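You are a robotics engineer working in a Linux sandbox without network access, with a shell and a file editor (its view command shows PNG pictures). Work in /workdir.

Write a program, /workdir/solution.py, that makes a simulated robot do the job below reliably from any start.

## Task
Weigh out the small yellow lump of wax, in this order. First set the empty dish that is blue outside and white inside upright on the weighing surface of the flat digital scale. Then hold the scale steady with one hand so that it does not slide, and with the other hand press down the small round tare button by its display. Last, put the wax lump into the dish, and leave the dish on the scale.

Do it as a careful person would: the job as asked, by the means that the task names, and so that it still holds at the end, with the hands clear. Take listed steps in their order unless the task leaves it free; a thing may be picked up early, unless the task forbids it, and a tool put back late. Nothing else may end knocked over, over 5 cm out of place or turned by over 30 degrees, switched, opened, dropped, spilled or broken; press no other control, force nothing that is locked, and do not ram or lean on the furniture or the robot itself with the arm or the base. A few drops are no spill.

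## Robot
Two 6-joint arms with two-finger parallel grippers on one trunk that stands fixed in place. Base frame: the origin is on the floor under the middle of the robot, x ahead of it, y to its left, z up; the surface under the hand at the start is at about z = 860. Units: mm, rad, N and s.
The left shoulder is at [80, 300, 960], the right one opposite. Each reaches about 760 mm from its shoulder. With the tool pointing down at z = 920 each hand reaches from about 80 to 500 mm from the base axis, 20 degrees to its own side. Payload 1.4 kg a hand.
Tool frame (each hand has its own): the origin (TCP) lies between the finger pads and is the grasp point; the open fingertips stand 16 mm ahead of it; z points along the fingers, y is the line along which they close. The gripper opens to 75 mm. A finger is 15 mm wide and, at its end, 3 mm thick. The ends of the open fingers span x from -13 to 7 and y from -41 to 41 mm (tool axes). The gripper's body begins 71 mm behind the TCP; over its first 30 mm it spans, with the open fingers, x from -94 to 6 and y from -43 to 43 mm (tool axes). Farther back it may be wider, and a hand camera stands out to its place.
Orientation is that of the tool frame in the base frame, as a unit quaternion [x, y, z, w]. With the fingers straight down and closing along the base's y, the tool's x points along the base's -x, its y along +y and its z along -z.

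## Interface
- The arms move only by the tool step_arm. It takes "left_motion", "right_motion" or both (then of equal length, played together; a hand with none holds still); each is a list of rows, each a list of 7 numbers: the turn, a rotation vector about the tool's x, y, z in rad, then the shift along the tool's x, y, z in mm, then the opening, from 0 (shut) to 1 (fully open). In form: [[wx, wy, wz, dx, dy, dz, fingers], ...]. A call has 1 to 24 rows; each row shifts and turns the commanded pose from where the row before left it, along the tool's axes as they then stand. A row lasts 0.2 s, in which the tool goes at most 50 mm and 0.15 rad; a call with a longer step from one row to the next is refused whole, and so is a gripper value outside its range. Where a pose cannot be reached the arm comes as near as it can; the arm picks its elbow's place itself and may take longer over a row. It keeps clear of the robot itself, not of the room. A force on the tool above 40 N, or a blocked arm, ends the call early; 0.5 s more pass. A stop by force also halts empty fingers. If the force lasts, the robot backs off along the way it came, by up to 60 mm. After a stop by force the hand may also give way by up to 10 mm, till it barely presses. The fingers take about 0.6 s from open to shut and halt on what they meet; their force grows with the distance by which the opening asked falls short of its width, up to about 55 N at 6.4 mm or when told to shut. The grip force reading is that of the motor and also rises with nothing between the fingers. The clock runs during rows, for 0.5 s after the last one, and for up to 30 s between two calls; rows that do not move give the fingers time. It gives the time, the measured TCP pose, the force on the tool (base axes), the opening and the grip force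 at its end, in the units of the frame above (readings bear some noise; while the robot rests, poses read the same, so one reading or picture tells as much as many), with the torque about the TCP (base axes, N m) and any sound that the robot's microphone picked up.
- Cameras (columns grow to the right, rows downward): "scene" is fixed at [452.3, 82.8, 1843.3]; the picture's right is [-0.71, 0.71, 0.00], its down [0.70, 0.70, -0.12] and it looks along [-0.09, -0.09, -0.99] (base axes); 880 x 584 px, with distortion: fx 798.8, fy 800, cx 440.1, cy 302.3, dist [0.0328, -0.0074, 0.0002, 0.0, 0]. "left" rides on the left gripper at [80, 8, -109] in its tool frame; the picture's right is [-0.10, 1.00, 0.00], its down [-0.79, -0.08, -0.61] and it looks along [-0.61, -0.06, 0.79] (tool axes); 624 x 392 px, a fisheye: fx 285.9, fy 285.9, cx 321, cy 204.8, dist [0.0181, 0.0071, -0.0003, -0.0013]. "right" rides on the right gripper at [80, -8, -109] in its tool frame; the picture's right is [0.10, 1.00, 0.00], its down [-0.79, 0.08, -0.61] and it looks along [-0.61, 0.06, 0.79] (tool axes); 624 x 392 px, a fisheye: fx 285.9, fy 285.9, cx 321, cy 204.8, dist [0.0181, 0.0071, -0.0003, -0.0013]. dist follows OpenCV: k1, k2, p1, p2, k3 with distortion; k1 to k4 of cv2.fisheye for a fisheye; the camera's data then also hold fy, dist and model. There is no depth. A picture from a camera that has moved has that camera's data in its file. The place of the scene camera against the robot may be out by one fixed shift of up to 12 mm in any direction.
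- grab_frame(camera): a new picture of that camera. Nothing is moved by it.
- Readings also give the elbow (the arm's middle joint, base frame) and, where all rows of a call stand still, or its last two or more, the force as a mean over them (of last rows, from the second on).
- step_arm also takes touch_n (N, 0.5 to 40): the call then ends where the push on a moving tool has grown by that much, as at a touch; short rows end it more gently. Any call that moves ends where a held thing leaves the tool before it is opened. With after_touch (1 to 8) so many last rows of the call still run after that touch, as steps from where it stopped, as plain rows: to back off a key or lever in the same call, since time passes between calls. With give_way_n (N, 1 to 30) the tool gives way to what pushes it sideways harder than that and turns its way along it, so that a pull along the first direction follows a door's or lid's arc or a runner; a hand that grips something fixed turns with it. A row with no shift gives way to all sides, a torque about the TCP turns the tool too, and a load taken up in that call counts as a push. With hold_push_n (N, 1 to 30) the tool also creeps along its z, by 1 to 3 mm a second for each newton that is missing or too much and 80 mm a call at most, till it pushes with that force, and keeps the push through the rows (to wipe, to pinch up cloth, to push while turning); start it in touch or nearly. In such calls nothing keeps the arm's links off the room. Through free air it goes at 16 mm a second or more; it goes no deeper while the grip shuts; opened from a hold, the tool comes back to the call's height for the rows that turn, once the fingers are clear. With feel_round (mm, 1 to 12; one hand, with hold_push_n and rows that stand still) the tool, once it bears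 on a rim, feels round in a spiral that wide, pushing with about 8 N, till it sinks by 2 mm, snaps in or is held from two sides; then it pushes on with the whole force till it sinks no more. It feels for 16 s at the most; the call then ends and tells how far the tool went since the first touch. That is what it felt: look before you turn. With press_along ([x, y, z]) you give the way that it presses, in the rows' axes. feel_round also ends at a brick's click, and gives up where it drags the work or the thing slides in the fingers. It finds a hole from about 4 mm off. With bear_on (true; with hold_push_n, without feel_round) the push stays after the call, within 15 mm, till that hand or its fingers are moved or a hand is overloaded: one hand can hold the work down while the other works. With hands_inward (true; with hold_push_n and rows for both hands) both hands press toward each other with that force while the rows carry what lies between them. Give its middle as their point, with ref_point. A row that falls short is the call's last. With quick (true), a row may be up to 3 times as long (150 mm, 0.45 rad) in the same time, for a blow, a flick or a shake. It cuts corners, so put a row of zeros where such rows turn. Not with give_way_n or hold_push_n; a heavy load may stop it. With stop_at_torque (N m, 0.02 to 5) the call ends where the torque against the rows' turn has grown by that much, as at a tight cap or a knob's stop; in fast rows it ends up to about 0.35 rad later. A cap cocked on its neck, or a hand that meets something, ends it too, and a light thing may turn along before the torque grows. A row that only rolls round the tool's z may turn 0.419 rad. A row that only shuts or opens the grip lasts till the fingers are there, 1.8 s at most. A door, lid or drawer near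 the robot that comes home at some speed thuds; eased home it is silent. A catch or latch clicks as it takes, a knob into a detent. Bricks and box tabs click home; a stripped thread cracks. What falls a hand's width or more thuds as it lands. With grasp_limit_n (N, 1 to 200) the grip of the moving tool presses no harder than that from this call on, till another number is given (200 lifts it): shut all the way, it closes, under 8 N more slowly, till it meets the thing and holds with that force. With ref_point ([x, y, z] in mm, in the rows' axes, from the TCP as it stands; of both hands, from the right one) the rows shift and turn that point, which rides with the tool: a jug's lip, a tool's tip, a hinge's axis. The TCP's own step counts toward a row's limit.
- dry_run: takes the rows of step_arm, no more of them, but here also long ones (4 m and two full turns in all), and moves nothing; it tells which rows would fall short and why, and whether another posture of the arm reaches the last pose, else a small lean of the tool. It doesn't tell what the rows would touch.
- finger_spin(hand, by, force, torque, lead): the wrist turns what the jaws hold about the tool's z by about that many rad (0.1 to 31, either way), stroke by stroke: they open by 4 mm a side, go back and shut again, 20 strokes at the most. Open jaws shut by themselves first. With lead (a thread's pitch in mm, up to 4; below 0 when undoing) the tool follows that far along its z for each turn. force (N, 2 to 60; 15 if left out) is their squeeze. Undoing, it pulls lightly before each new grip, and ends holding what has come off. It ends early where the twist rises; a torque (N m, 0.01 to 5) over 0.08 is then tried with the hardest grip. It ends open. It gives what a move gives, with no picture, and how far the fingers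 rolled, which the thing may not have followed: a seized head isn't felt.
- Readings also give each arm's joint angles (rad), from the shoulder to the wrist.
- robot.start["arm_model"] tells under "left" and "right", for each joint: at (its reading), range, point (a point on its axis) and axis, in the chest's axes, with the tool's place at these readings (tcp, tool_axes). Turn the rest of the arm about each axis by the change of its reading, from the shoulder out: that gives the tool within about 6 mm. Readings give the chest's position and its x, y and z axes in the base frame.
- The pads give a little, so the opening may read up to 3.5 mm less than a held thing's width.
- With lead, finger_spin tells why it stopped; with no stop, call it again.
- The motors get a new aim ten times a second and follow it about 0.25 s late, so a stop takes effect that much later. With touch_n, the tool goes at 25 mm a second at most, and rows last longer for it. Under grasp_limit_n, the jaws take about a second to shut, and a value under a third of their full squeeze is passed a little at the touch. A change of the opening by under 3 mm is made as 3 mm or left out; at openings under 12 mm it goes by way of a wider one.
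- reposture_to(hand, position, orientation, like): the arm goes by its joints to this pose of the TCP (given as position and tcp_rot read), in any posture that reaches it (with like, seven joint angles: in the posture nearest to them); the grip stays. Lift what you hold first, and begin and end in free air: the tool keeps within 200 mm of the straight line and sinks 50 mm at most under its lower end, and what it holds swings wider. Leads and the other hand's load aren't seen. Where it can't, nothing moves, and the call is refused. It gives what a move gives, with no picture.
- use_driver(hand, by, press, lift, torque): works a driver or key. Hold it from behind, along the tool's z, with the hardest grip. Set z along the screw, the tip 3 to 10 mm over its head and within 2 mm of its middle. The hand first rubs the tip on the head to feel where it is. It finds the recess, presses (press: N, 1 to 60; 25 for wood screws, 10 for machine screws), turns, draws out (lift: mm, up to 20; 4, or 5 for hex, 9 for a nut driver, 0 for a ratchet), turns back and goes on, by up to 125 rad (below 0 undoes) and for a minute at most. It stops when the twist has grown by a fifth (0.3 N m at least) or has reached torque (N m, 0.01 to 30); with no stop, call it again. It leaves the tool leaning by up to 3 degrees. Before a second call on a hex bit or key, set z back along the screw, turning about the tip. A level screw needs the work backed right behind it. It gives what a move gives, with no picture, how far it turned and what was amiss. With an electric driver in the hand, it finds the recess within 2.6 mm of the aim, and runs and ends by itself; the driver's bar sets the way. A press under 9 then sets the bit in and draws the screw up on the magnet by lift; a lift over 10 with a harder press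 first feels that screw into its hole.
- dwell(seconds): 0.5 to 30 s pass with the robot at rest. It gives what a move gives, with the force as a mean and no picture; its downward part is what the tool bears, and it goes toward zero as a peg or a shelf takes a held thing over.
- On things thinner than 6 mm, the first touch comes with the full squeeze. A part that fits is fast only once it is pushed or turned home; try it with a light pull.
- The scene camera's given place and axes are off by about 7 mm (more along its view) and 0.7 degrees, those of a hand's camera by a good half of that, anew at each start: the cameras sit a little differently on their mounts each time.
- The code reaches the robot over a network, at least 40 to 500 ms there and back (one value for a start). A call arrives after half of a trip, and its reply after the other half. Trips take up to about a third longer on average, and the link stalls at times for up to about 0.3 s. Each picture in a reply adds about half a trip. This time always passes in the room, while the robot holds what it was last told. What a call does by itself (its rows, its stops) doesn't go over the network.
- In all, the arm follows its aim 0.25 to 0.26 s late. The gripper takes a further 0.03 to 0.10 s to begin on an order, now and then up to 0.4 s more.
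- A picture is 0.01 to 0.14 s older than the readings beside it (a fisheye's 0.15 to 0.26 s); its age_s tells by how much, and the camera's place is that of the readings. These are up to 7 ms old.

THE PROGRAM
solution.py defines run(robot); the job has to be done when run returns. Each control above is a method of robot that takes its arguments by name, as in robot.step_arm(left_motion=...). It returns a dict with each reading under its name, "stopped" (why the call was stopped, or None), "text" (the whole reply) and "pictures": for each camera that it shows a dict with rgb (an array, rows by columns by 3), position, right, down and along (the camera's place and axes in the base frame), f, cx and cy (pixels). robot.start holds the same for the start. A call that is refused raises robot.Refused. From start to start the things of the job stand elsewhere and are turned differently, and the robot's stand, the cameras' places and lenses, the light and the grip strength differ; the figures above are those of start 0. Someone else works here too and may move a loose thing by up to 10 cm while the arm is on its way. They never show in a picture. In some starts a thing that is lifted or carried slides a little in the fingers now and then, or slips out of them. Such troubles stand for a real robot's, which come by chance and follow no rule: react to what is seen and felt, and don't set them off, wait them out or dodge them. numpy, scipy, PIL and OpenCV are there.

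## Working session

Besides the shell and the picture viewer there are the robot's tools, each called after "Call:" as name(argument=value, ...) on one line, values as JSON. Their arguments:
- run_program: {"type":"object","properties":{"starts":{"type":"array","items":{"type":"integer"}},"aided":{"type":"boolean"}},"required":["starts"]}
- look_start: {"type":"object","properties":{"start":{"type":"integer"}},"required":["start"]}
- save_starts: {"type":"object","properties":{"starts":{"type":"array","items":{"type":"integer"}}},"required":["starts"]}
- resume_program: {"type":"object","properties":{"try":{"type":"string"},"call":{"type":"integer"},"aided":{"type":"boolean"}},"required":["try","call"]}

Start 0 reads:
time_s: 0.0
left_position: [395.9, 300.2, 886.3]
left_tcp_rot: [0.004, 1.0, 0.004, -0.002]
left_force: [0.0, -0.9, 0.6]
left_ft_torque: [0.03, 0.01, 0.03]
left_finger_gap: 74.9
left_finger_force: 0.0
left_joint angles: [0.003, 0.466, 0.0, 1.625, 1.056, 1.58, -0.003]
left_elbow: [198.0, 298.8, 1196.0]
right_position: [398.0, -299.5, 885.5]
right_tcp_rot: [-0.005, 1.0, -0.003, 0.004]
right_force: [0.5, 0.2, 0.4]
right_ft_torque: [-0.01, 0.03, -0.03]
right_finger_gap: 74.9
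right_finger_force: 0.0
right_joint angles: [0.005, 0.464, 0.0, 1.628, 1.044, 1.578, -0.005]
right_elbow: [198.1, -299.1, 1196.2]
chest position: [-0.1, 0.1, 960.1]
chest axes: [[1.0, 0.0, 0.0], [0.0, 1.0, 0.0], [0.0, 0.0, 1.0]]
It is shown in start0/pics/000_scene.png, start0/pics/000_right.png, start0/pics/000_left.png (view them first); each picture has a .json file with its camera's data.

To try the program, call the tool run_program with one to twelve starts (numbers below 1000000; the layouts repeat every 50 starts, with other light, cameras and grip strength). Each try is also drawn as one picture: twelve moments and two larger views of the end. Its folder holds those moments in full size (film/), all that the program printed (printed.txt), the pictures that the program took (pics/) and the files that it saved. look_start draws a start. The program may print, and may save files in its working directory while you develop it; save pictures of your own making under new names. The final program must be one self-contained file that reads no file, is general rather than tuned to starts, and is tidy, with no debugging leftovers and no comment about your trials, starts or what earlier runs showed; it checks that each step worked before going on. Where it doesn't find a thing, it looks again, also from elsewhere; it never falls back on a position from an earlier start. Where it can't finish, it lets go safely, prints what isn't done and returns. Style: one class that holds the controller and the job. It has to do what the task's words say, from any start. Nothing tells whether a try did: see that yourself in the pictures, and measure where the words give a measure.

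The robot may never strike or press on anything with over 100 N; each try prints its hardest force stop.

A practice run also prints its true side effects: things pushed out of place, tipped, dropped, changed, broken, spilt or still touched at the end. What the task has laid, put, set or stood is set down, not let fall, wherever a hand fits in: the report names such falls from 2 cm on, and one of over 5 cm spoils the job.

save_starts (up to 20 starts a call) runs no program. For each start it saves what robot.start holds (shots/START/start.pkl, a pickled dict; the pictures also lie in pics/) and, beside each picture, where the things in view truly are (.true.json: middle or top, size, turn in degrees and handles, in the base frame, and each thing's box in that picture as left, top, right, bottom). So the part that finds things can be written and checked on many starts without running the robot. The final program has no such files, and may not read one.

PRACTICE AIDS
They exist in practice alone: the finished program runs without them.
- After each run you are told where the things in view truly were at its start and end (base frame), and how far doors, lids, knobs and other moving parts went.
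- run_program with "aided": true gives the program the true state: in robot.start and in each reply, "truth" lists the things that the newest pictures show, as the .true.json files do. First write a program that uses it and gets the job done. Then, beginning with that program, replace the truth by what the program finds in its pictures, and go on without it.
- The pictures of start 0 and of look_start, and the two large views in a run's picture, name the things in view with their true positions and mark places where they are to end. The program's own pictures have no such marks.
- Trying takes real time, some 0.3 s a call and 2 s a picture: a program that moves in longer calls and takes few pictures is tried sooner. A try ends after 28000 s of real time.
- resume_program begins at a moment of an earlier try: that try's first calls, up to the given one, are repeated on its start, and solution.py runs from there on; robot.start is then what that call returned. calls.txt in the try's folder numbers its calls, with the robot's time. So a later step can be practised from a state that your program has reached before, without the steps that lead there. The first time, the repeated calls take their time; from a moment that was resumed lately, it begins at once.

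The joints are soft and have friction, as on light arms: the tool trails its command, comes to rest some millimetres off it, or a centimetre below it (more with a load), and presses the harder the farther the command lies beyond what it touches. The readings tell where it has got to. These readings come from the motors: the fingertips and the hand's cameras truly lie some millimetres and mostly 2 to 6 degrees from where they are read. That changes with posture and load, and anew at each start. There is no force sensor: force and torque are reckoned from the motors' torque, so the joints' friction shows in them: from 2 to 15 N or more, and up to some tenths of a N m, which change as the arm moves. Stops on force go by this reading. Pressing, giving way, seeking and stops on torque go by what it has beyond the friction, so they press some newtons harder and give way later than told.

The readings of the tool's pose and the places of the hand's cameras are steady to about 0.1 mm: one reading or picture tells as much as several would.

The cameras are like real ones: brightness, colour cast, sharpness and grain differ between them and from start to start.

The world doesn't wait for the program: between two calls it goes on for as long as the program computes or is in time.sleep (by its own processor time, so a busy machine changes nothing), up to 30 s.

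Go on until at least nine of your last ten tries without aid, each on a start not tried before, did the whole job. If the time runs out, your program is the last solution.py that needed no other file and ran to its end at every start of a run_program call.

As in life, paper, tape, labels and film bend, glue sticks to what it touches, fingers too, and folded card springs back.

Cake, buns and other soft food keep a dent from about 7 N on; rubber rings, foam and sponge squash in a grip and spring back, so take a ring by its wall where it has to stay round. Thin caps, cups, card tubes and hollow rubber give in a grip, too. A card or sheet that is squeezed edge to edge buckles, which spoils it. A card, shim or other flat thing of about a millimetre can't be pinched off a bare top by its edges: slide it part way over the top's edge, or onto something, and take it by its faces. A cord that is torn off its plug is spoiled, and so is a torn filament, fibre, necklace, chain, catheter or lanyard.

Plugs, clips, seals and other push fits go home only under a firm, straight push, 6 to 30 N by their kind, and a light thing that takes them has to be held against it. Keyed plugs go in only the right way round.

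```bash
cd /workdir; ls -laR . | head -50; cat start0/pics/*.json; nproc; free -g; python3 -c "import cv2, scipy, numpy; print(cv2.__version__, scipy.__version__, numpy.__version__)"; pip list 2>/dev/null
```

```text
.:
total 16
drwxr-xr-x  4 agent agent 4096 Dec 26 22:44 .
drwxr-xr-x 22 root  root  4096 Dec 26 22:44 ..
drwxr-xr-x  2 agent agent 4096 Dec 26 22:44 pics
drwxr-xr-x  3 agent agent 4096 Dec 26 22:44 start0

./pics:
total 8
drwxr-xr-x 2 agent agent 4096 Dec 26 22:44 .
drwxr-xr-x 4 agent agent 4096 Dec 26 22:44 ..

./start0:
total 12
drwxr-xr-x 3 agent agent 4096 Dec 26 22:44 .
drwxr-xr-x 4 agent agent 4096 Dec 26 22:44 ..
drwxr-xr-x 2 agent agent 4096 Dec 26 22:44 pics

./start0/pics:
total 1336
drwxr-xr-x 2 agent agent   4096 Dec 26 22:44 .
drwxr-xr-x 3 agent agent   4096 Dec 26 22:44 ..
-rw-r--r-- 1 agent agent    271 Jan  1  1970 000_left.json
-rw-r--r-- 1 agent agent 315536 Jan  1  1970 000_left.png
-rw-r--r-- 1 agent agent    272 Jan  1  1970 000_right.json
-rw-r--r-- 1 agent agent 321208 Jan  1  1970 000_right.png
-rw-r--r-- 1 agent agent    269 Jan  1  1970 000_scene.json
-rw-r--r-- 1 agent agent 703362 Jan  1  1970 000_scene.png
{"position": [315.3, 308.3, 996.3], "right": [0.1057, 0.9943, 0.007], "down": [0.7901, -0.0882, 0.6067], "along": [0.6039, -0.0587, -0.795], "f": 285.9, "cx": 321.0, "cy": 204.8, "fy": 285.9, "dist": [0.0181, 0.0071, -0.0003, -0.0013], "model": "fisheye", "age_s": 0.157}{"position": [318.1, -307.3, 993.4], "right": [-0.1084, 0.994, -0.0083], "down": [0.783, 0.0905, 0.6154], "along": [0.6125, 0.0602, -0.7883], "f": 285.9, "cx": 321.0, "cy": 204.8, "fy": 285.9, "dist": [0.0181, 0.0071, -0.0003, -0.0013], "model": "fisheye", "age_s": 0.206}{"position": [452.3, 82.8, 1843.3], "right": [-0.7063, 0.7079, 0.0], "down": [0.7026, 0.701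, -0.1221], "along": [-0.0865, -0.0863, -0.9925], "f": 798.8, "cx": 440.1, "cy": 302.3, "fy": 800.0, "dist": [0.0328, -0.0074, 0.0002, 0.0, 0], "model": "radial", "age_s": 0.044}2
               total        used        free      shared  buff/cache   available
Mem:               3           0           3           0           0           3
Swap:              0           0           0
4.12.0 1.16.1 2.3.5
```

View /workdir/start0/pics/000_scene.png

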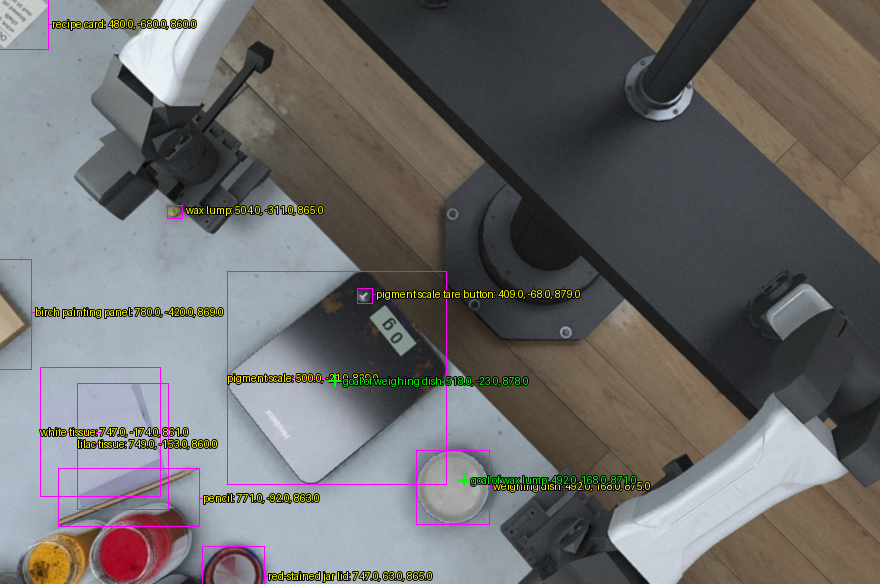

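View /workdir/start0/pics/000_right.png

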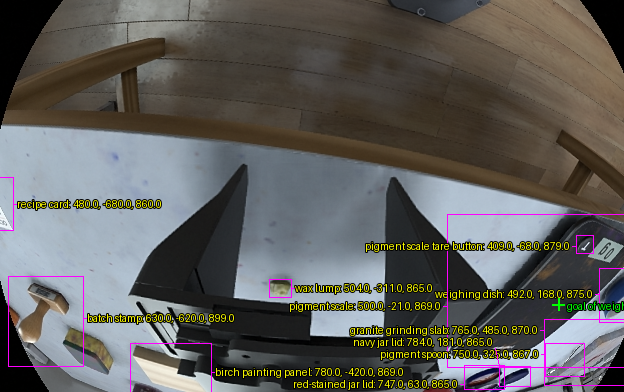

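View /workdir/start0/pics/000_left.png

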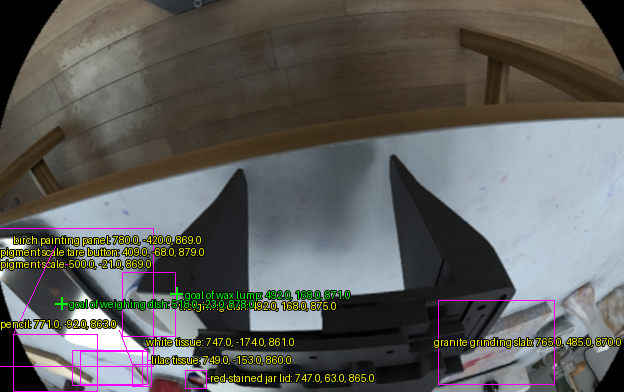

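Call:
save_starts(starts=[0,1,2,3,4,5,6,7,8,9,10,11,12,13,14,15,16,17,18,19])

```text
shots/0: start.pkl, pics/000_scene.true.json, pics/000_right.true.json, pics/000_left.true.json
shots/1: start.pkl, pics/000_scene.true.json, pics/000_right.true.json, pics/000_left.true.json
shots/2: start.pkl, pics/000_scene.true.json, pics/000_right.true.json, pics/000_left.true.json
shots/3: start.pkl, pics/000_scene.true.json, pics/000_right.true.json, pics/000_left.true.json
shots/4: start.pkl, pics/000_scene.true.json, pics/000_right.true.json, pics/000_left.true.json
shots/5: start.pkl, pics/000_scene.true.json, pics/000_right.true.json, pics/000_left.true.json
shots/6: start.pkl, pics/000_scene.true.json, pics/000_right.true.json, pics/000_left.true.json
shots/7: start.pkl, pics/000_scene.true.json, pics/000_right.true.json, pics/000_left.true.json
shots/8: start.pkl, pics/000_scene.true.json, pics/000_right.true.json, pics/000_left.true.json
shots/9: start.pkl, pics/000_scene.true.json, pics/000_right.true.json, pics/000_left.true.json
shots/10: start.pkl, pics/000_scene.true.json, pics/000_right.true.json, pics/000_left.true.json
shots/11: start.pkl, pics/000_scene.true.json, pics/000_right.true.json, pics/000_left.true.json
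shots/12: start.pkl, pics/000_scene.true.json, pics/000_right.true.json, pics/000_left.true.json
shots/13: start.pkl, pics/000_scene.true.json, pics/000_right.true.json, pics/000_left.true.json
shots/14: start.pkl, pics/000_scene.true.json, pics/000_right.true.json, pics/000_left.true.json
shots/15: start.pkl, pics/000_scene.true.json, pics/000_right.true.json, pics/000_left.true.json
shots/16: start.pkl, pics/000_scene.true.json, pics/000_right.true.json, pics/000_left.true.json
shots/17: start.pkl, pics/000_scene.true.json, pics/000_right.true.json, pics/000_left.true.json
shots/18: start.pkl, pics/000_scene.true.json, pics/000_right.true.json, pics/000_left.true.json
shots/19: start.pkl, pics/000_scene.true.json, pics/000_right.true.json, pics/000_left.true.json
```

```bash
cd /workdir; ls shots/0 shots/0/pics; cat shots/0/pics/000_scene.true.json; python3 -c "
import pickle
d=pickle.load(open('shots/0/start.pkl','rb'))
for k,v in d.items():
    if k=='pictures':
        for c,p in v.items():
            print(c,{kk:(vv if kk!='rgb' else vv.shape) for kk,vv in p.items()})
    else: print(k,repr(v))
"
```

```text
shots/0:
pics
start.pkl

shots/0/pics:
000_left.json
000_left.png
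000_left.true.json
000_right.json
000_right.png
000_right.true.json
000_scene.json
000_scene.png
000_scene.true.json
{"time_s": 0.0, "things": [{"name": "weighing dish", "centre": [492.0, 168.0, 875.0], "size": [85.0, 83.0, 30.0], "yaw": 171.0, "tilt": 0, "foot_top_z": [860.0, 890.0], "box": [416, 450, 489, 524]}, {"name": "pigment scale pan", "top": [518.0, -23.0, 878.0], "size": [146.0, 140.0], "yaw": -95.0}, {"name": "pigment scale", "centre": [500.0, -21.0, 869.0], "size": [170.0, 220.0, 18.0], "yaw": -95.0, "tilt": 0, "foot_top_z": [860.0, 878.0], "box": [227, 271, 446, 484]}, {"name": "pigment scale tare button", "centre": [409.0, -68.0, 879.0], "handles": [[409.0, -68.0, 881.0]], "moves": "slides", "axis": [0.0, 0.0, -1.0], "now": -0.0, "shut_open": [0.0, 2.0], "box": [357, 288, 372, 303]}, {"name": "wax lump", "centre": [504.0, -311.0, 865.0], "size": [18.0, 16.0, 10.0], "yaw": -34.0, "tilt": 0, "foot_top_z": [860.0, 870.0], "box": [167, 205, 182, 218]}, {"name": "white tissue", "centre": [747.0, -174.0, 861.0], "corners": [[816.0, -136.0, 862.0], [718.0, -100.0, 861.0], [677.0, -212.0, 860.0], [775.0, -248.0, 860.0]], "top_z": 863.0, "own_corners": [[718.0, -100.0, 861.0], [677.0, -212.0, 860.0], [775.0, -248.0, 860.0], [816.0, -136.0, 862.0]], "lies_open": 1.0, "box": [40, 367, 160, 496]}, {"name": "pigment spoon", "centre": [750.0, 325.0, 867.0], "size": [140.0, 29.0, 14.0], "yaw": 5.0, "tilt": 0, "foot_top_z": [860.0, 874.0], "handles": [[731.0, 323.0, 867.0]]}, {"name": "lilac tissue", "centre": [749.0, -153.0, 860.0], "corners": [[822.0, -121.0, 860.0], [727.0, -76.0, 860.0], [676.0, -184.0, 860.0], [771.0, -229.0, 860.0]], "top_z": 860.0, "own_corners": [[727.0, -76.0, 860.0], [676.0, -184.0, 860.0], [771.0, -229.0, 860.0], [822.0, -121.0, 860.0]], "lies_open":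 1.0, "box": [77, 383, 168, 509]}, {"name": "recipe card", "centre": [480.0, -680.0, 860.0], "corners": [[522.0, -741.0, 860.0], [513.0, -614.0, 860.0], [438.0, -619.0, 860.0], [447.0, -746.0, 860.0]], "top_z": 860.0, "own_corners": [[438.0, -619.0, 860.0], [447.0, -746.0, 860.0], [522.0, -741.0, 860.0], [513.0, -614.0, 860.0]], "lies_open": 1.0, "box": [-25, -5, 48, 49]}, {"name": "batch stamp", "centre": [630.0, -620.0, 899.0], "size": [62.0, 32.0, 78.0], "yaw": -90.0, "tilt": 0, "foot_top_z": [860.0, 938.0], "handles": [[630.0, -620.0, 921.0]]}, {"name": "birch painting panel", "centre": [780.0, -420.0, 869.0], "size": [180.0, 130.0, 18.0], "yaw": -94.0, "tilt": 0, "foot_top_z": [860.0, 878.0], "box": [-23, 259, 31, 369]}, {"name": "navy jar lid", "centre": [784.0, 181.0, 865.0], "size": [64.0, 63.0, 10.0], "yaw": -90.0, "tilt": 0, "foot_top_z": [860.0, 870.0]}, {"name": "granite grinding slab", "centre": [765.0, 485.0, 870.0], "size": [200.0, 200.0, 20.0], "yaw": -87.0, "tilt": 0, "foot_top_z": [860.0, 880.0]}, {"name": "red-stained jar lid", "centre": [747.0, 63.0, 865.0], "size": [70.0, 69.0, 10.0], "yaw": 90.0, "tilt": 180, "foot_top_z": [860.0, 870.0], "box": [202, 546, 264, 607]}, {"name": "pencil", "centre": [771.0, -92.0, 863.0], "size": [172.0, 7.0, 6.0], "yaw": 157.0, "tilt": 0, "foot_top_z": [860.0, 866.0], "box": [58, 468, 199, 526]}]}stopped None
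text 'time_s: 0.0\nleft_position: [395.9, 300.2, 886.3]\nleft_tcp_rot: [0.004, 1.0, 0.004, -0.002]\nleft_force: [0.0, -0.9, 0.6]\nleft_ft_torque: [0.03, 0.01, 0.03]\nleft_finger_gap: 74.9\nleft_finger_force: 0.0\nleft_joint angles: [0.003, 0.466, 0.0, 1.625, 1.056, 1.58, -0.003]\nleft_elbow: [198.0, 298.8, 1196.0]\nright_position: [398.0, -299.5, 885.5]\nright_tcp_rot: [-0.005, 1.0, -0.003, 0.004]\nright_force: [0.5, 0.2, 0.4]\nright_ft_torque: [-0.01, 0.03, -0.03]\nright_finger_gap: 74.9\nright_finger_force: 0.0\nright_joint angles: [0.005, 0.464, 0.0, 1.628, 1.044, 1.578, -0.005]\nright_elbow: [198.1, -299.1, 1196.2]\nchest position: [-0.1, 0.1, 960.1]\nchest axes: [[1.0, 0.0, 0.0], [0.0, 1.0, 0.0], [0.0, 0.0, 1.0]]'
time_s 0.0
left_position [395.9, 300.2, 886.3]
left_tcp_rot [0.004, 1.0, 0.004, -0.002]
left_force [0.0, -0.9, 0.6]
left_ft_torque [0.03, 0.01, 0.03]
left_finger_gap 74.9
left_finger_force 0.0
left_joint angles [0.003, 0.466, 0.0, 1.625, 1.056, 1.58, -0.003]
left_elbow [198.0, 298.8, 1196.0]
right_position [398.0, -299.5, 885.5]
right_tcp_rot [-0.005, 1.0, -0.003, 0.004]
right_force [0.5, 0.2, 0.4]
right_ft_torque [-0.01, 0.03, -0.03]
right_finger_gap 74.9
right_finger_force 0.0
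right_joint angles [0.005, 0.464, 0.0, 1.628, 1.044, 1.578, -0.005]
right_elbow [198.1, -299.1, 1196.2]
chest position [-0.1, 0.1, 960.1]
chest axes [[1.0, 0.0, 0.0], [0.0, 1.0, 0.0], [0.0, 0.0, 1.0]]
scene {'position': array([ 452.3,   82.8, 1843.3]), 'right': array([-0.7063,  0.7079,  0.    ]), 'down': array([ 0.7026,  0.701 , -0.1221]), 'along': array([-0.0865, -0.0863, -0.9925]), 'f': 798.8, 'cx': 440.1, 'cy': 302.3, 'fy': 800.0, 'dist': array([ 0.0328, -0.0074,  0.0002,  0.    ,  0.    ]), 'model': 'radial', 'age_s': 0.044, 'rgb': (584, 880, 3)}
right {'position': array([ 318.1, -307.3,  993.4]), 'right': array([-0.1084,  0.994 , -0.0083]), 'down': array([0.783 , 0.0905, 0.6154]), 'along': array([ 0.6125,  0.0602, -0.7883]), 'f': 285.9, 'cx': 321.0, 'cy': 204.8, 'fy': 285.9, 'dist': array([ 0.0181,  0.0071, -0.0003, -0.0013]), 'model': 'fisheye', 'age_s': 0.206, 'rgb': (392, 624, 3)}
left {'position': array([315.3, 308.3, 996.3]), 'right': array([0.1057, 0.9943, 0.007 ]), 'down': array([ 0.7901, -0.0882,  0.6067]), 'along': array([ 0.6039, -0.0587, -0.795 ]), 'f': 285.9, 'cx': 321.0, 'cy': 204.8, 'fy': 285.9, 'dist': array([ 0.0181,  0.0071, -0.0003, -0.0013]), 'model': 'fisheye', 'age_s': 0.157, 'rgb': (392, 624, 3)}
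arm_model {'left': {'at': [0.00436, 0.4653, 0.0, 1.62525, 1.05523, 1.5797, -0.00419], 'range': [[-2.58309, 3.01942], [-1.53589, 2.05949], [0.0, 0.0], [0.03491, 3.05433], [-1.53589, 1.53589], [0.03491, 3.10669], [-2.05949, 2.05949]], 'point': [[60.0, 300.0, -40.9], [80.0, 299.9, 0.0], [80.0, 299.9, 0.0], [198.5, 299.4, 235.9], [440.9, 298.3, 166.3], [480.1, 298.2, 92.2], [440.5, 298.7, 57.0]], 'axis': [[0.0, 0.0, -1.0], [0.0043, 1.0, 0.0], [0.0, 0.0, 0.0], [0.0043, 1.0, 0.0], [0.0043, 1.0, 0.0], [1.0, -0.0043, -0.0041], [0.004, -0.0089, 1.0]], 'slides': [False, False, False, False, False, False, False], 'tcp': [395.9, 300.2, -73.8], 'tool_axes': [[-1.0, 0.0085, 0.0041], [0.0086, 0.9999, 0.0088], [-0.004, 0.0089, -1.0]]}, 'right': {'at': [0.00524, 0.46391, 0.0, 1.62769, 1.04301, 1.57725, -0.00541], 'range': [[-2.58309, 3.01942], [-1.53589, 2.05949], [0.0, 0.0], [0.03491, 3.05433], [-1.53589, 1.53589], [0.03491, 3.10669], [-2.05949, 2.05949]], 'point': [[60.0, -300.0, -40.9], [80.0, -299.9, 0.0], [80.0, -299.9, 0.0], [198.1, -299.3, 236.1], [440.5, -298.0, 166.2], [480.5, -297.8, 92.5], [441.3, -298.2, 56.9]], 'axis': [[0.0, 0.0, 1.0], [-0.0052, 1.0, 0.0], [0.0, 0.0, 0.0], [-0.0052, 1.0, 0.0], [-0.0052, 1.0, 0.0], [-1.0, -0.0052, -0.0069], [0.0069, -0.0064, -1.0]], 'slides': [False, False, False, False, False, False, False], 'tcp': [398.2, -299.5, -74.4], 'tool_axes': [[-0.9999, -0.0106, -0.0069], [-0.0106, 0.9999, -0.0064], [0.0069, -0.0064, -1.0]]}}
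```

Call:
save_starts(starts=[20,21,22,23,24,25,26,27,28,29])

```text
shots/20: start.pkl, pics/000_scene.true.json, pics/000_right.true.json, pics/000_left.true.json
shots/21: start.pkl, pics/000_scene.true.json, pics/000_right.true.json, pics/000_left.true.json
shots/22: start.pkl, pics/000_scene.true.json, pics/000_right.true.json, pics/000_left.true.json
shots/23: start.pkl, pics/000_scene.true.json, pics/000_right.true.json, pics/000_left.true.json
shots/24: start.pkl, pics/000_scene.true.json, pics/000_right.true.json, pics/000_left.true.json
shots/25: start.pkl, pics/000_scene.true.json, pics/000_right.true.json, pics/000_left.true.json
shots/26: start.pkl, pics/000_scene.true.json, pics/000_right.true.json, pics/000_left.true.json
shots/27: start.pkl, pics/000_scene.true.json, pics/000_right.true.json, pics/000_left.true.json
shots/28: start.pkl, pics/000_scene.true.json, pics/000_right.true.json, pics/000_left.true.json
shots/29: start.pkl, pics/000_scene.true.json, pics/000_right.true.json, pics/000_left.true.json
```

```bash
cd /workdir; mkdir -p dev viz; cat > dev/summ.py <<'E'
import pickle,json,glob,numpy as np,sys
from PIL import Image
ids=sorted(int(p.split('/')[-1]) for p in glob.glob('shots/*'))
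for i in ids:
    d=pickle.load(open(f'shots/{i}/start.pkl','rb'))
    T={}
    for c in ['scene','left','right']:
        for t in json.load(open(f'shots/{i}/pics/000_{c}.true.json'))['things']:
            T.setdefault(t['name'],t)
    s=f"{i:2d} "
    for n in ['weighing dish','pigment scale','wax lump']:
        t=T.get(n)
        s+= f"{n[:5]} {[int(x) for x in t['centre']]} {[int(x) for x in t['size']]} y{t['yaw']:.0f} t{t['tilt']} | " if t else n+' none | '
    t=T.get('pigment scale tare button'); s+=str(t['centre']) if t else 'none'
    print(s)
    print('     cam',d['pictures']['scene']['position'],d['pictures']['scene']['along'],d['pictures']['scene']['f'],'L',d['left_position'],'R',d['right_position'], d['chest position'])
E
python3 dev/summ.py
```

```text
 0 weigh [492, 168, 875] [85, 83, 30] y171 t0 | pigme [500, -21, 869] [170, 220, 18] y-95 t0 | wax l [504, -311, 865] [18, 16, 10] y-34 t0 | [409.0, -68.0, 879.0]
     cam [ 452.3   82.8 1843.3] [-0.0865 -0.0863 -0.9925] 798.8 L [395.9, 300.2, 886.3] R [398.0, -299.5, 885.5] [-0.1, 0.1, 960.1]
 1 weigh [650, 117, 875] [85, 83, 30] y4 t0 | pigme [546, -103, 869] [170, 220, 18] y-112 t0 | wax l [539, -276, 865] [18, 16, 10] y64 t0 | [446.0, -121.0, 879.0]
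     cam [ 590.  -234.  1786.3] [-0.1378  0.2418 -0.9605] 707.6 L [396.8, 297.7, 884.9] R [393.6, -299.2, 884.4] [0.2, -0.0, 960.0]
 2 weigh [685, 192, 875] [85, 83, 30] y83 t0 | pigme [597, -44, 869] [170, 220, 18] y-55 t0 | wax l [510, -244, 865] [18, 16, 10] y166 t0 | [559.0, -139.0, 879.0]
     cam [ 306.7  197.7 1781.2] [ 0.2834 -0.228  -0.9315] 798.8 L [396.6, 302.6, 884.5] R [396.4, -302.8, 883.9] [-0.0, 0.2, 959.9]
 3 weigh [603, 134, 875] [85, 83, 30] y89 t0 | pigme [548, -66, 869] [170, 220, 18] y-89 t0 | wax l [479, -275, 865] [18, 16, 10] y179 t0 | [463.0, -122.0, 879.0]
     cam [ 371.3  287.3 1756.6] [ 0.085  -0.3797 -0.9212] 798.8 L [397.7, 303.0, 885.5] R [397.5, -297.6, 884.4] [-0.1, -0.0, 960.0]
 4 weigh [572, 181, 875] [85, 83, 30] y-1 t0 | pigme [528, -21, 869] [170, 220, 18] y-101 t0 | wax l [450, -206, 865] [18, 16, 10] y-44 t0 | [433.0, -58.0, 879.0]
     cam [ 528.7 -174.9 1784. ] [-0.1363  0.2457 -0.9597] 748.0 L [394.2, 300.4, 889.5] R [398.3, -300.2, 885.5] [0.1, 0.1, 960.0]
 5 weigh [483, 162, 875] [85, 83, 30] y133 t0 | pigme [507, -123, 869] [170, 220, 18] y-76 t0 | wax l [436, -369, 865] [18, 16, 10] y-91 t0 | [437.0, -197.0, 879.0]
     cam [1109.2 -420.9 1211.9] [-0.87    0.4062 -0.2793] 787.3 L [394.1, 299.8, 890.6] R [397.2, -300.0, 885.2] [0.1, 0.1, 960.1]
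 6 weigh [437, 244, 875] [85, 83, 30] y-24 t0 | pigme [478, -17, 869] [170, 220, 18] y-101 t0 | wax l [599, -236, 865] [18, 16, 10] y153 t0 | [383.0, -55.0, 879.0]
     cam [ 143.5 -229.9 1790.5] [ 0.3029  0.3432 -0.8891] 794.5 L [307.6, 298.1, 885.7] R [397.2, -299.4, 884.6] [-0.0, 0.1, 960.0]
 7 weigh [485, 156, 875] [85, 83, 30] y-168 t0 | pigme [565, -20, 869] [170, 220, 18] y-81 t0 | wax l [481, -244, 865] [18, 16, 10] y-105 t0 | [488.0, -87.0, 879.0]
     cam [ 226.2  158.8 1763.7] [ 0.2274 -0.1788 -0.9572] 798.8 L [398.1, 299.0, 884.2] R [393.3, -297.7, 884.4] [0.0, -0.1, 959.9]
 8 weigh [510, 272, 875] [85, 83, 30] y-105 t0 | pigme [599, 10, 869] [170, 220, 18] y-95 t0 | wax l [671, -196, 865] [18, 16, 10] y53 t0 | [509.0, -38.0, 879.0]
     cam [ 414.1  277.8 1949.4] [ 0.0255 -0.2238 -0.9743] 798.8 L [305.6, 556.5, 887.0] R [396.7, -300.0, 884.2] [-0.1, 0.2, 960.1]
 9 weigh [661, 196, 875] [85, 83, 30] y-151 t0 | pigme [498, -12, 869] [170, 220, 18] y-55 t0 | wax l [458, -293, 865] [18, 16, 10] y-103 t0 | [460.0, -107.0, 879.0]
     cam [ 230.8  128.7 1772.9] [ 0.3089 -0.127  -0.9426] 798.8 L [398.1, 299.9, 886.0] R [397.5, -299.3, 885.2] [-0.1, 0.2, 959.9]
10 weigh [656, 178, 875] [85, 83, 30] y-46 t0 | pigme [545, -38, 869] [170, 220, 18] y-94 t0 | wax l [534, -157, 865] [18, 16, 10] y159 t0 | [455.0, -87.0, 879.0]
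     cam [ 469.1  -82.2 1812.1] [-0.0308  0.1441 -0.9891] 798.8 L [396.8, 299.4, 886.7] R [398.0, -299.5, 885.6] [-0.1, -0.1, 960.0]
11 weigh [606, 182, 875] [85, 83, 30] y166 t0 | pigme [586, -91, 869] [170, 220, 18] y-106 t0 | wax l [545, -278, 865] [18, 16, 10] y-53 t0 | [488.0, -120.0, 879.0]
     cam [ 371.3  207.7 1792. ] [ 0.1067 -0.2418 -0.9644] 798.8 L [393.6, 301.8, 890.4] R [397.7, -299.4, 884.3] [-0.1, -0.0, 960.0]
12 weigh [578, 202, 875] [85, 83, 30] y77 t0 | pigme [532, -100, 869] [170, 220, 18] y-103 t0 | wax l [612, -271, 865] [18, 16, 10] y152 t0 | [436.0, -135.0, 879.0]
     cam [ 325.8 -233.8 1821.7] [ 0.1859  0.3162 -0.9303] 716.2 L [393.5, 302.9, 892.2] R [396.6, -299.6, 885.5] [0.0, -0.0, 960.1]
13 weigh [537, 252, 875] [85, 83, 30] y177 t0 | pigme [545, -20, 869] [170, 220, 18] y-56 t0 | wax l [584, -190, 865] [18, 16, 10] y49 t0 | [504.0, -114.0, 879.0]
     cam [ 215.2 -177.9 1753.1] [ 0.2741  0.2966 -0.9148] 598.9 L [397.2, 296.5, 884.9] R [397.4, -299.0, 883.3] [-0.1, -0.3, 959.9]
14 weigh [500, 236, 875] [85, 83, 30] y126 t0 | pigme [531, -46, 869] [170, 220, 18] y-77 t0 | wax l [413, -210, 865] [18, 16, 10] y1 t0 | [459.0, -119.0, 879.0]
     cam [ 379.4  -74.8 1809.7] [ 0.061   0.1795 -0.9819] 713.0 L [399.0, 300.9, 886.4] R [398.0, -301.3, 885.0] [0.1, 0.0, 960.2]
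15 weigh [641, 167, 875] [85, 83, 30] y-143 t0 | pigme [590, -81, 869] [170, 220, 18] y-64 t0 | wax l [640, -247, 865] [18, 16, 10] y-164 t0 | [537.0, -169.0, 879.0]
     cam [ 496.2  172.1 1809. ] [-0.0169 -0.2139 -0.9767] 798.8 L [398.2, 297.8, 885.4] R [397.7, -300.6, 884.3] [0.0, -0.1, 960.0]
16 weigh [505, 241, 875] [85, 83, 30] y-83 t0 | pigme [544, 11, 869] [170, 220, 18] y-93 t0 | wax l [562, -219, 865] [18, 16, 10] y-124 t0 | [455.0, -39.0, 879.0]
     cam [ 355.9    0.  1812.9] [ 0.0794  0.1029 -0.9915] 721.0 L [395.2, 303.4, 888.7] R [397.4, -303.5, 885.5] [-0.0, -0.1, 960.2]
17 weigh [592, 281, 875] [85, 83, 30] y156 t0 | pigme [566, -38, 869] [170, 220, 18] y-83 t0 | wax l [524, -306, 865] [18, 16, 10] y138 t0 | [488.0, -104.0, 879.0]
     cam [ 617.7 -222.2 1800.5] [-0.1793  0.2938 -0.9389] 568.1 L [398.0, 298.5, 883.9] R [396.1, -297.7, 884.0] [0.2, -0.1, 960.2]
18 weigh [557, 140, 875] [85, 83, 30] y44 t0 | pigme [480, -186, 869] [170, 220, 18] y-85 t0 | wax l [599, -404, 865] [18, 16, 10] y155 t0 | [399.0, -248.0, 879.0]
     cam [ 559.1   97.2 1899.3] [-0.1662 -0.1886 -0.9679] 777.2 L [397.5, 302.7, 886.0] R [306.4, -299.9, 884.3] [-0.1, -0.1, 959.9]
19 weigh [417, 44, 875] [85, 83, 30] y32 t0 | pigme [441, -165, 869] [170, 220, 18] y-87 t0 | wax l [583, -185, 865] [18, 16, 10] y-53 t0 | [358.0, -224.0, 879.0]
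     cam [  44.9   72.4 1769.8] [ 0.3977 -0.0915 -0.9129] 798.8 L [399.1, 301.6, 887.2] R [399.2, -299.5, 885.9] [-0.0, -0.1, 959.9]
20 weigh [722, 70, 875] [85, 83, 30] y-65 t0 | pigme [589, -109, 869] [170, 220, 18] y-92 t0 | wax l [505, -377, 865] [18, 16, 10] y42 t0 | [501.0, -161.0, 879.0]
     cam [ 793.2 -142.  1817.1] [-0.34    0.0754 -0.9374] 760.7 L [397.2, 302.8, 885.6] R [397.2, -299.2, 884.4] [0.1, -0.0, 959.9]
21 weigh [654, 127, 875] [85, 83, 30] y-30 t0 | pigme [477, -55, 869] [170, 220, 18] y-83 t0 | wax l [597, -214, 865] [18, 16, 10] y14 t0 | [398.0, -120.0, 879.0]
     cam [ 296.5   82.2 1796.3] [ 0.1735 -0.1043 -0.9793] 798.8 L [397.7, 297.2, 885.5] R [397.2, -302.3, 884.8] [-0.1, 0.0, 960.1]
22 weigh [447, 190, 875] [85, 83, 30] y-105 t0 | pigme [459, -127, 869] [170, 220, 18] y-52 t0 | wax l [500, -407, 865] [18, 16, 10] y118 t0 | [425.0, -223.0, 879.0]
     cam [ 347.1 -182.  2231.3] [ 0.0157  0.1094 -0.9939] 798.8 L [398.3, 297.2, 886.9] R [400.2, -300.6, 886.1] [0.1, -0.0, 960.0]
23 weigh [458, 284, 875] [85, 83, 30] y-162 t0 | pigme [470, -30, 869] [170, 220, 18] y-111 t0 | wax l [435, -208, 865] [18, 16, 10] y-139 t0 | [370.0, -50.0, 879.0]
     cam [ 426.  -116.  1817.5] [-0.1194  0.2083 -0.9708] 614.1 L [307.1, 300.1, 886.3] R [400.1, -302.8, 885.9] [-0.0, 0.2, 959.9]
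24 weigh [489, 241, 875] [85, 83, 30] y62 t0 | pigme [475, -100, 869] [170, 220, 18] y-90 t0 | wax l [587, -214, 865] [18, 16, 10] y156 t0 | [389.0, -155.0, 879.0]
     cam [ 610.1   80.1 1795.7] [-0.3347 -0.0648 -0.9401] 770.6 L [397.1, 297.5, 886.1] R [397.2, -300.1, 885.3] [-0.1, -0.1, 960.0]
25 weigh [496, 229, 875] [85, 83, 30] y-72 t0 | pigme [532, -93, 869] [170, 220, 18] y-86 t0 | wax l [462, -249, 865] [18, 16, 10] y-91 t0 | [450.0, -154.0, 879.0]
     cam [ 197.6  126.3 1766.7] [ 0.3245 -0.1493 -0.934 ] 798.8 L [398.1, 298.1, 886.0] R [398.8, -300.4, 884.3] [0.1, -0.1, 960.0]
26 weigh [551, 281, 875] [85, 83, 30] y90 t0 | pigme [539, -16, 869] [170, 220, 18] y-76 t0 | wax l [490, -175, 865] [18, 16, 10] y54 t0 | [468.0, -90.0, 879.0]
     cam [ 401.7  192.3 1941.3] [-0.0031 -0.1249 -0.9922] 798.8 L [309.9, 554.5, 886.9] R [306.6, -299.7, 884.4] [-0.1, 0.0, 960.2]
27 weigh [464, 79, 875] [85, 83, 30] y-33 t0 | pigme [525, -100, 869] [170, 220, 18] y-90 t0 | wax l [571, -383, 865] [18, 16, 10] y2 t0 | [439.0, -155.0, 879.0]
     cam [ 313.4 -122.6 1884.7] [ 0.0939  0.0578 -0.9939] 798.8 L [398.3, 301.7, 886.4] R [398.5, -303.3, 885.4] [0.1, -0.0, 959.8]
28 weigh [550, 208, 875] [85, 83, 30] y163 t0 | pigme [616, -18, 869] [170, 220, 18] y-82 t0 | wax l [509, -243, 865] [18, 16, 10] y98 t0 | [539.0, -85.0, 879.0]
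     cam [ 818.    95.4 1765.4] [-0.4085 -0.0818 -0.9091] 786.7 L [397.3, 300.8, 885.8] R [397.3, -303.0, 884.2] [0.1, 0.1, 959.9]
29 weigh [558, 194, 875] [85, 83, 30] y159 t0 | pigme [517, -107, 869] [170, 220, 18] y-69 t0 | wax l [613, -264, 865] [18, 16, 10] y64 t0 | [457.0, -189.0, 879.0]
     cam [ 247.3  -43.2 1828.9] [ 0.2077  0.07   -0.9757] 708.7 L [398.4, 297.5, 885.6] R [394.7, -303.1, 884.6] [0.0, 0.2, 959.9]
```

```bash
cd /workdir; cat > dev/mont.py <<'E'
import pickle,sys,numpy as np,cv2
def mont(ims,cols,path,scale=1):
    ims=[cv2.resize(i,None,fx=scale,fy=scale,interpolation=cv2.INTER_AREA if scale<1 else cv2.INTER_CUBIC) for i in ims]
    h=max(i.shape[0] for i in ims);w=max(i.shape[1] for i in ims)
    rows=(len(ims)+cols-1)//cols
    M=np.zeros((rows*h,cols*w,3),np.uint8)
    for k,i in enumerate(ims):
        M[k//cols*h:k//cols*h+i.shape[0],k%cols*w:k%cols*w+i.shape[1]]=i
    cv2.imwrite(path,M[...,::-1])
if __name__=='__main__':
    for b in range(0,30,6):
        ims=[]
        for i in range(b,b+6):
            d=pickle.load(open(f'shots/{i}/start.pkl','rb'))
            im=d['pictures']['scene']['rgb'].copy()
            cv2.putText(im,str(i),(10,30),0,1,(255,0,0),2)
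            ims.append(im)
        mont(ims,2,f'viz/sc{b}.png',0.9)
E
python3 dev/mont.py
```

```text
(no output)
```

View /workdir/viz/sc0.png

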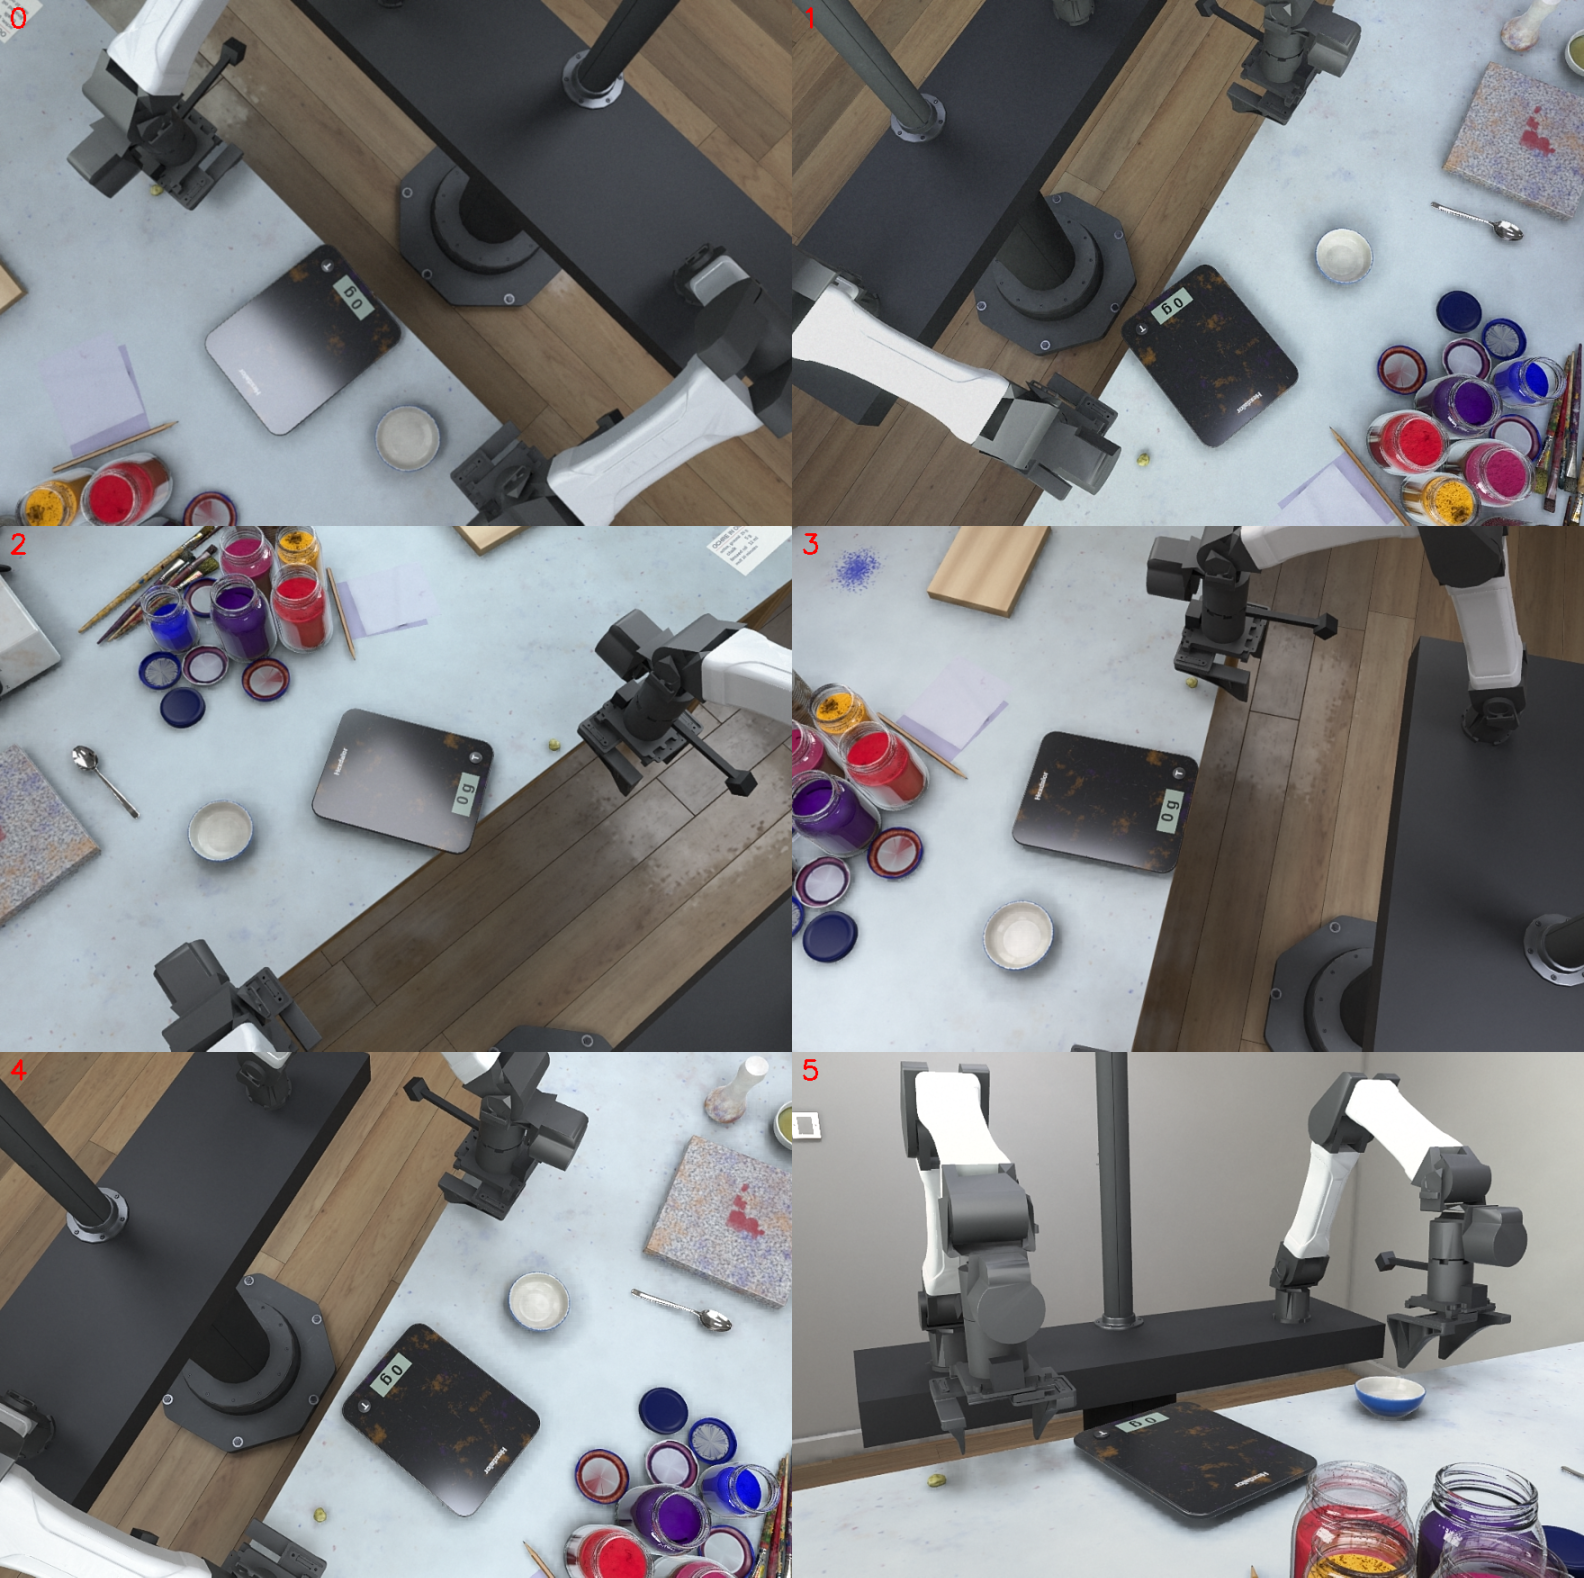

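View /workdir/viz/sc6.png

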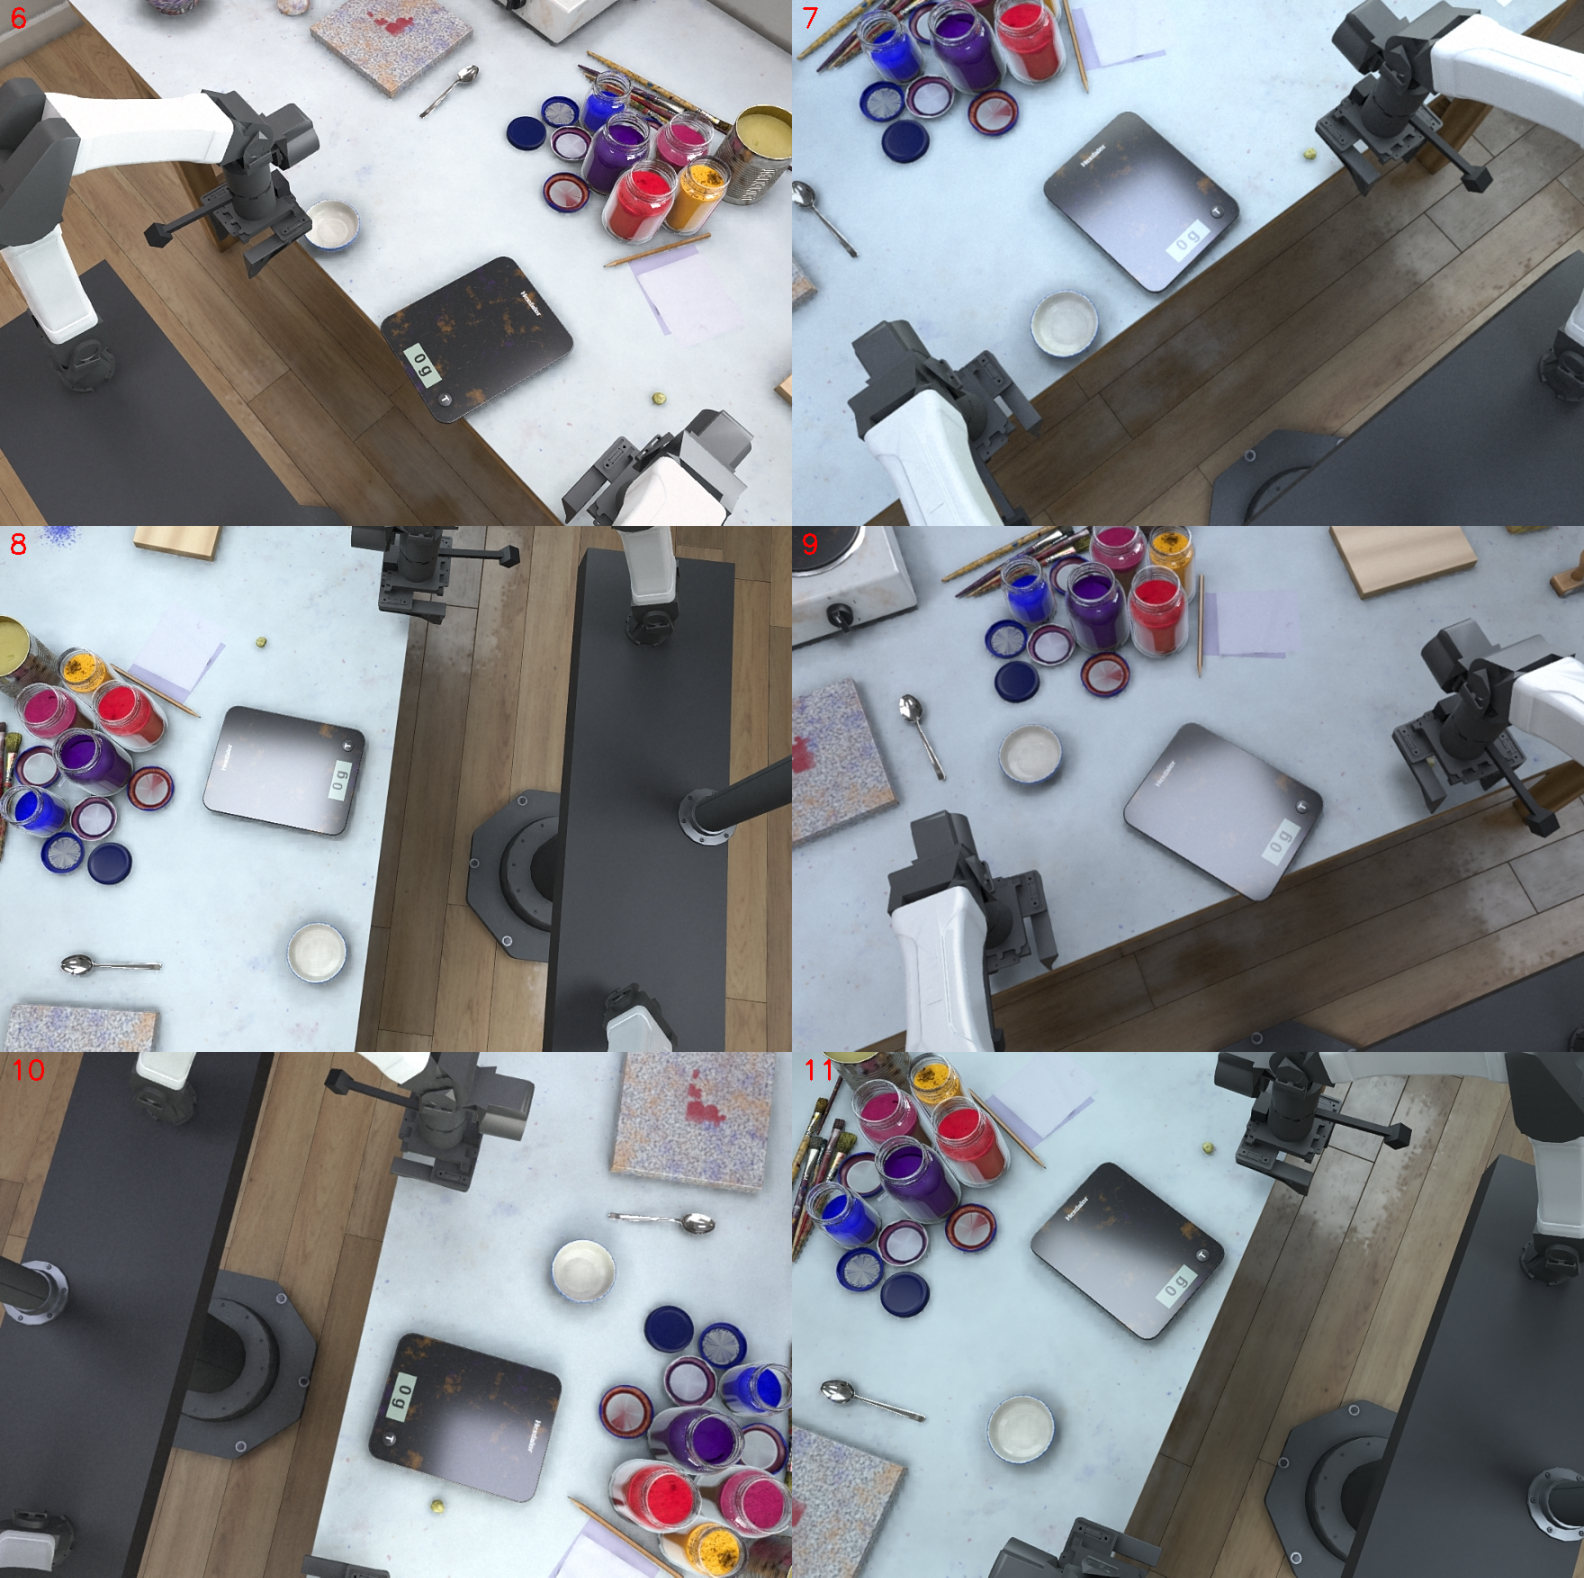

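```bash
cd /workdir; python3 - <<'E'
import sys;sys.path.insert(0,'dev')
from mont import *
ims=[]
for i in range(12,30):
    d=pickle.load(open(f'shots/{i}/start.pkl','rb'))
    im=d['pictures']['scene']['rgb'].copy()
    cv2.putText(im,str(i),(10,40),0,1.4,(255,0,0),3)
    ims.append(im)
mont(ims,3,'viz/a.png',0.55)
E
```

```text
(no output)
```

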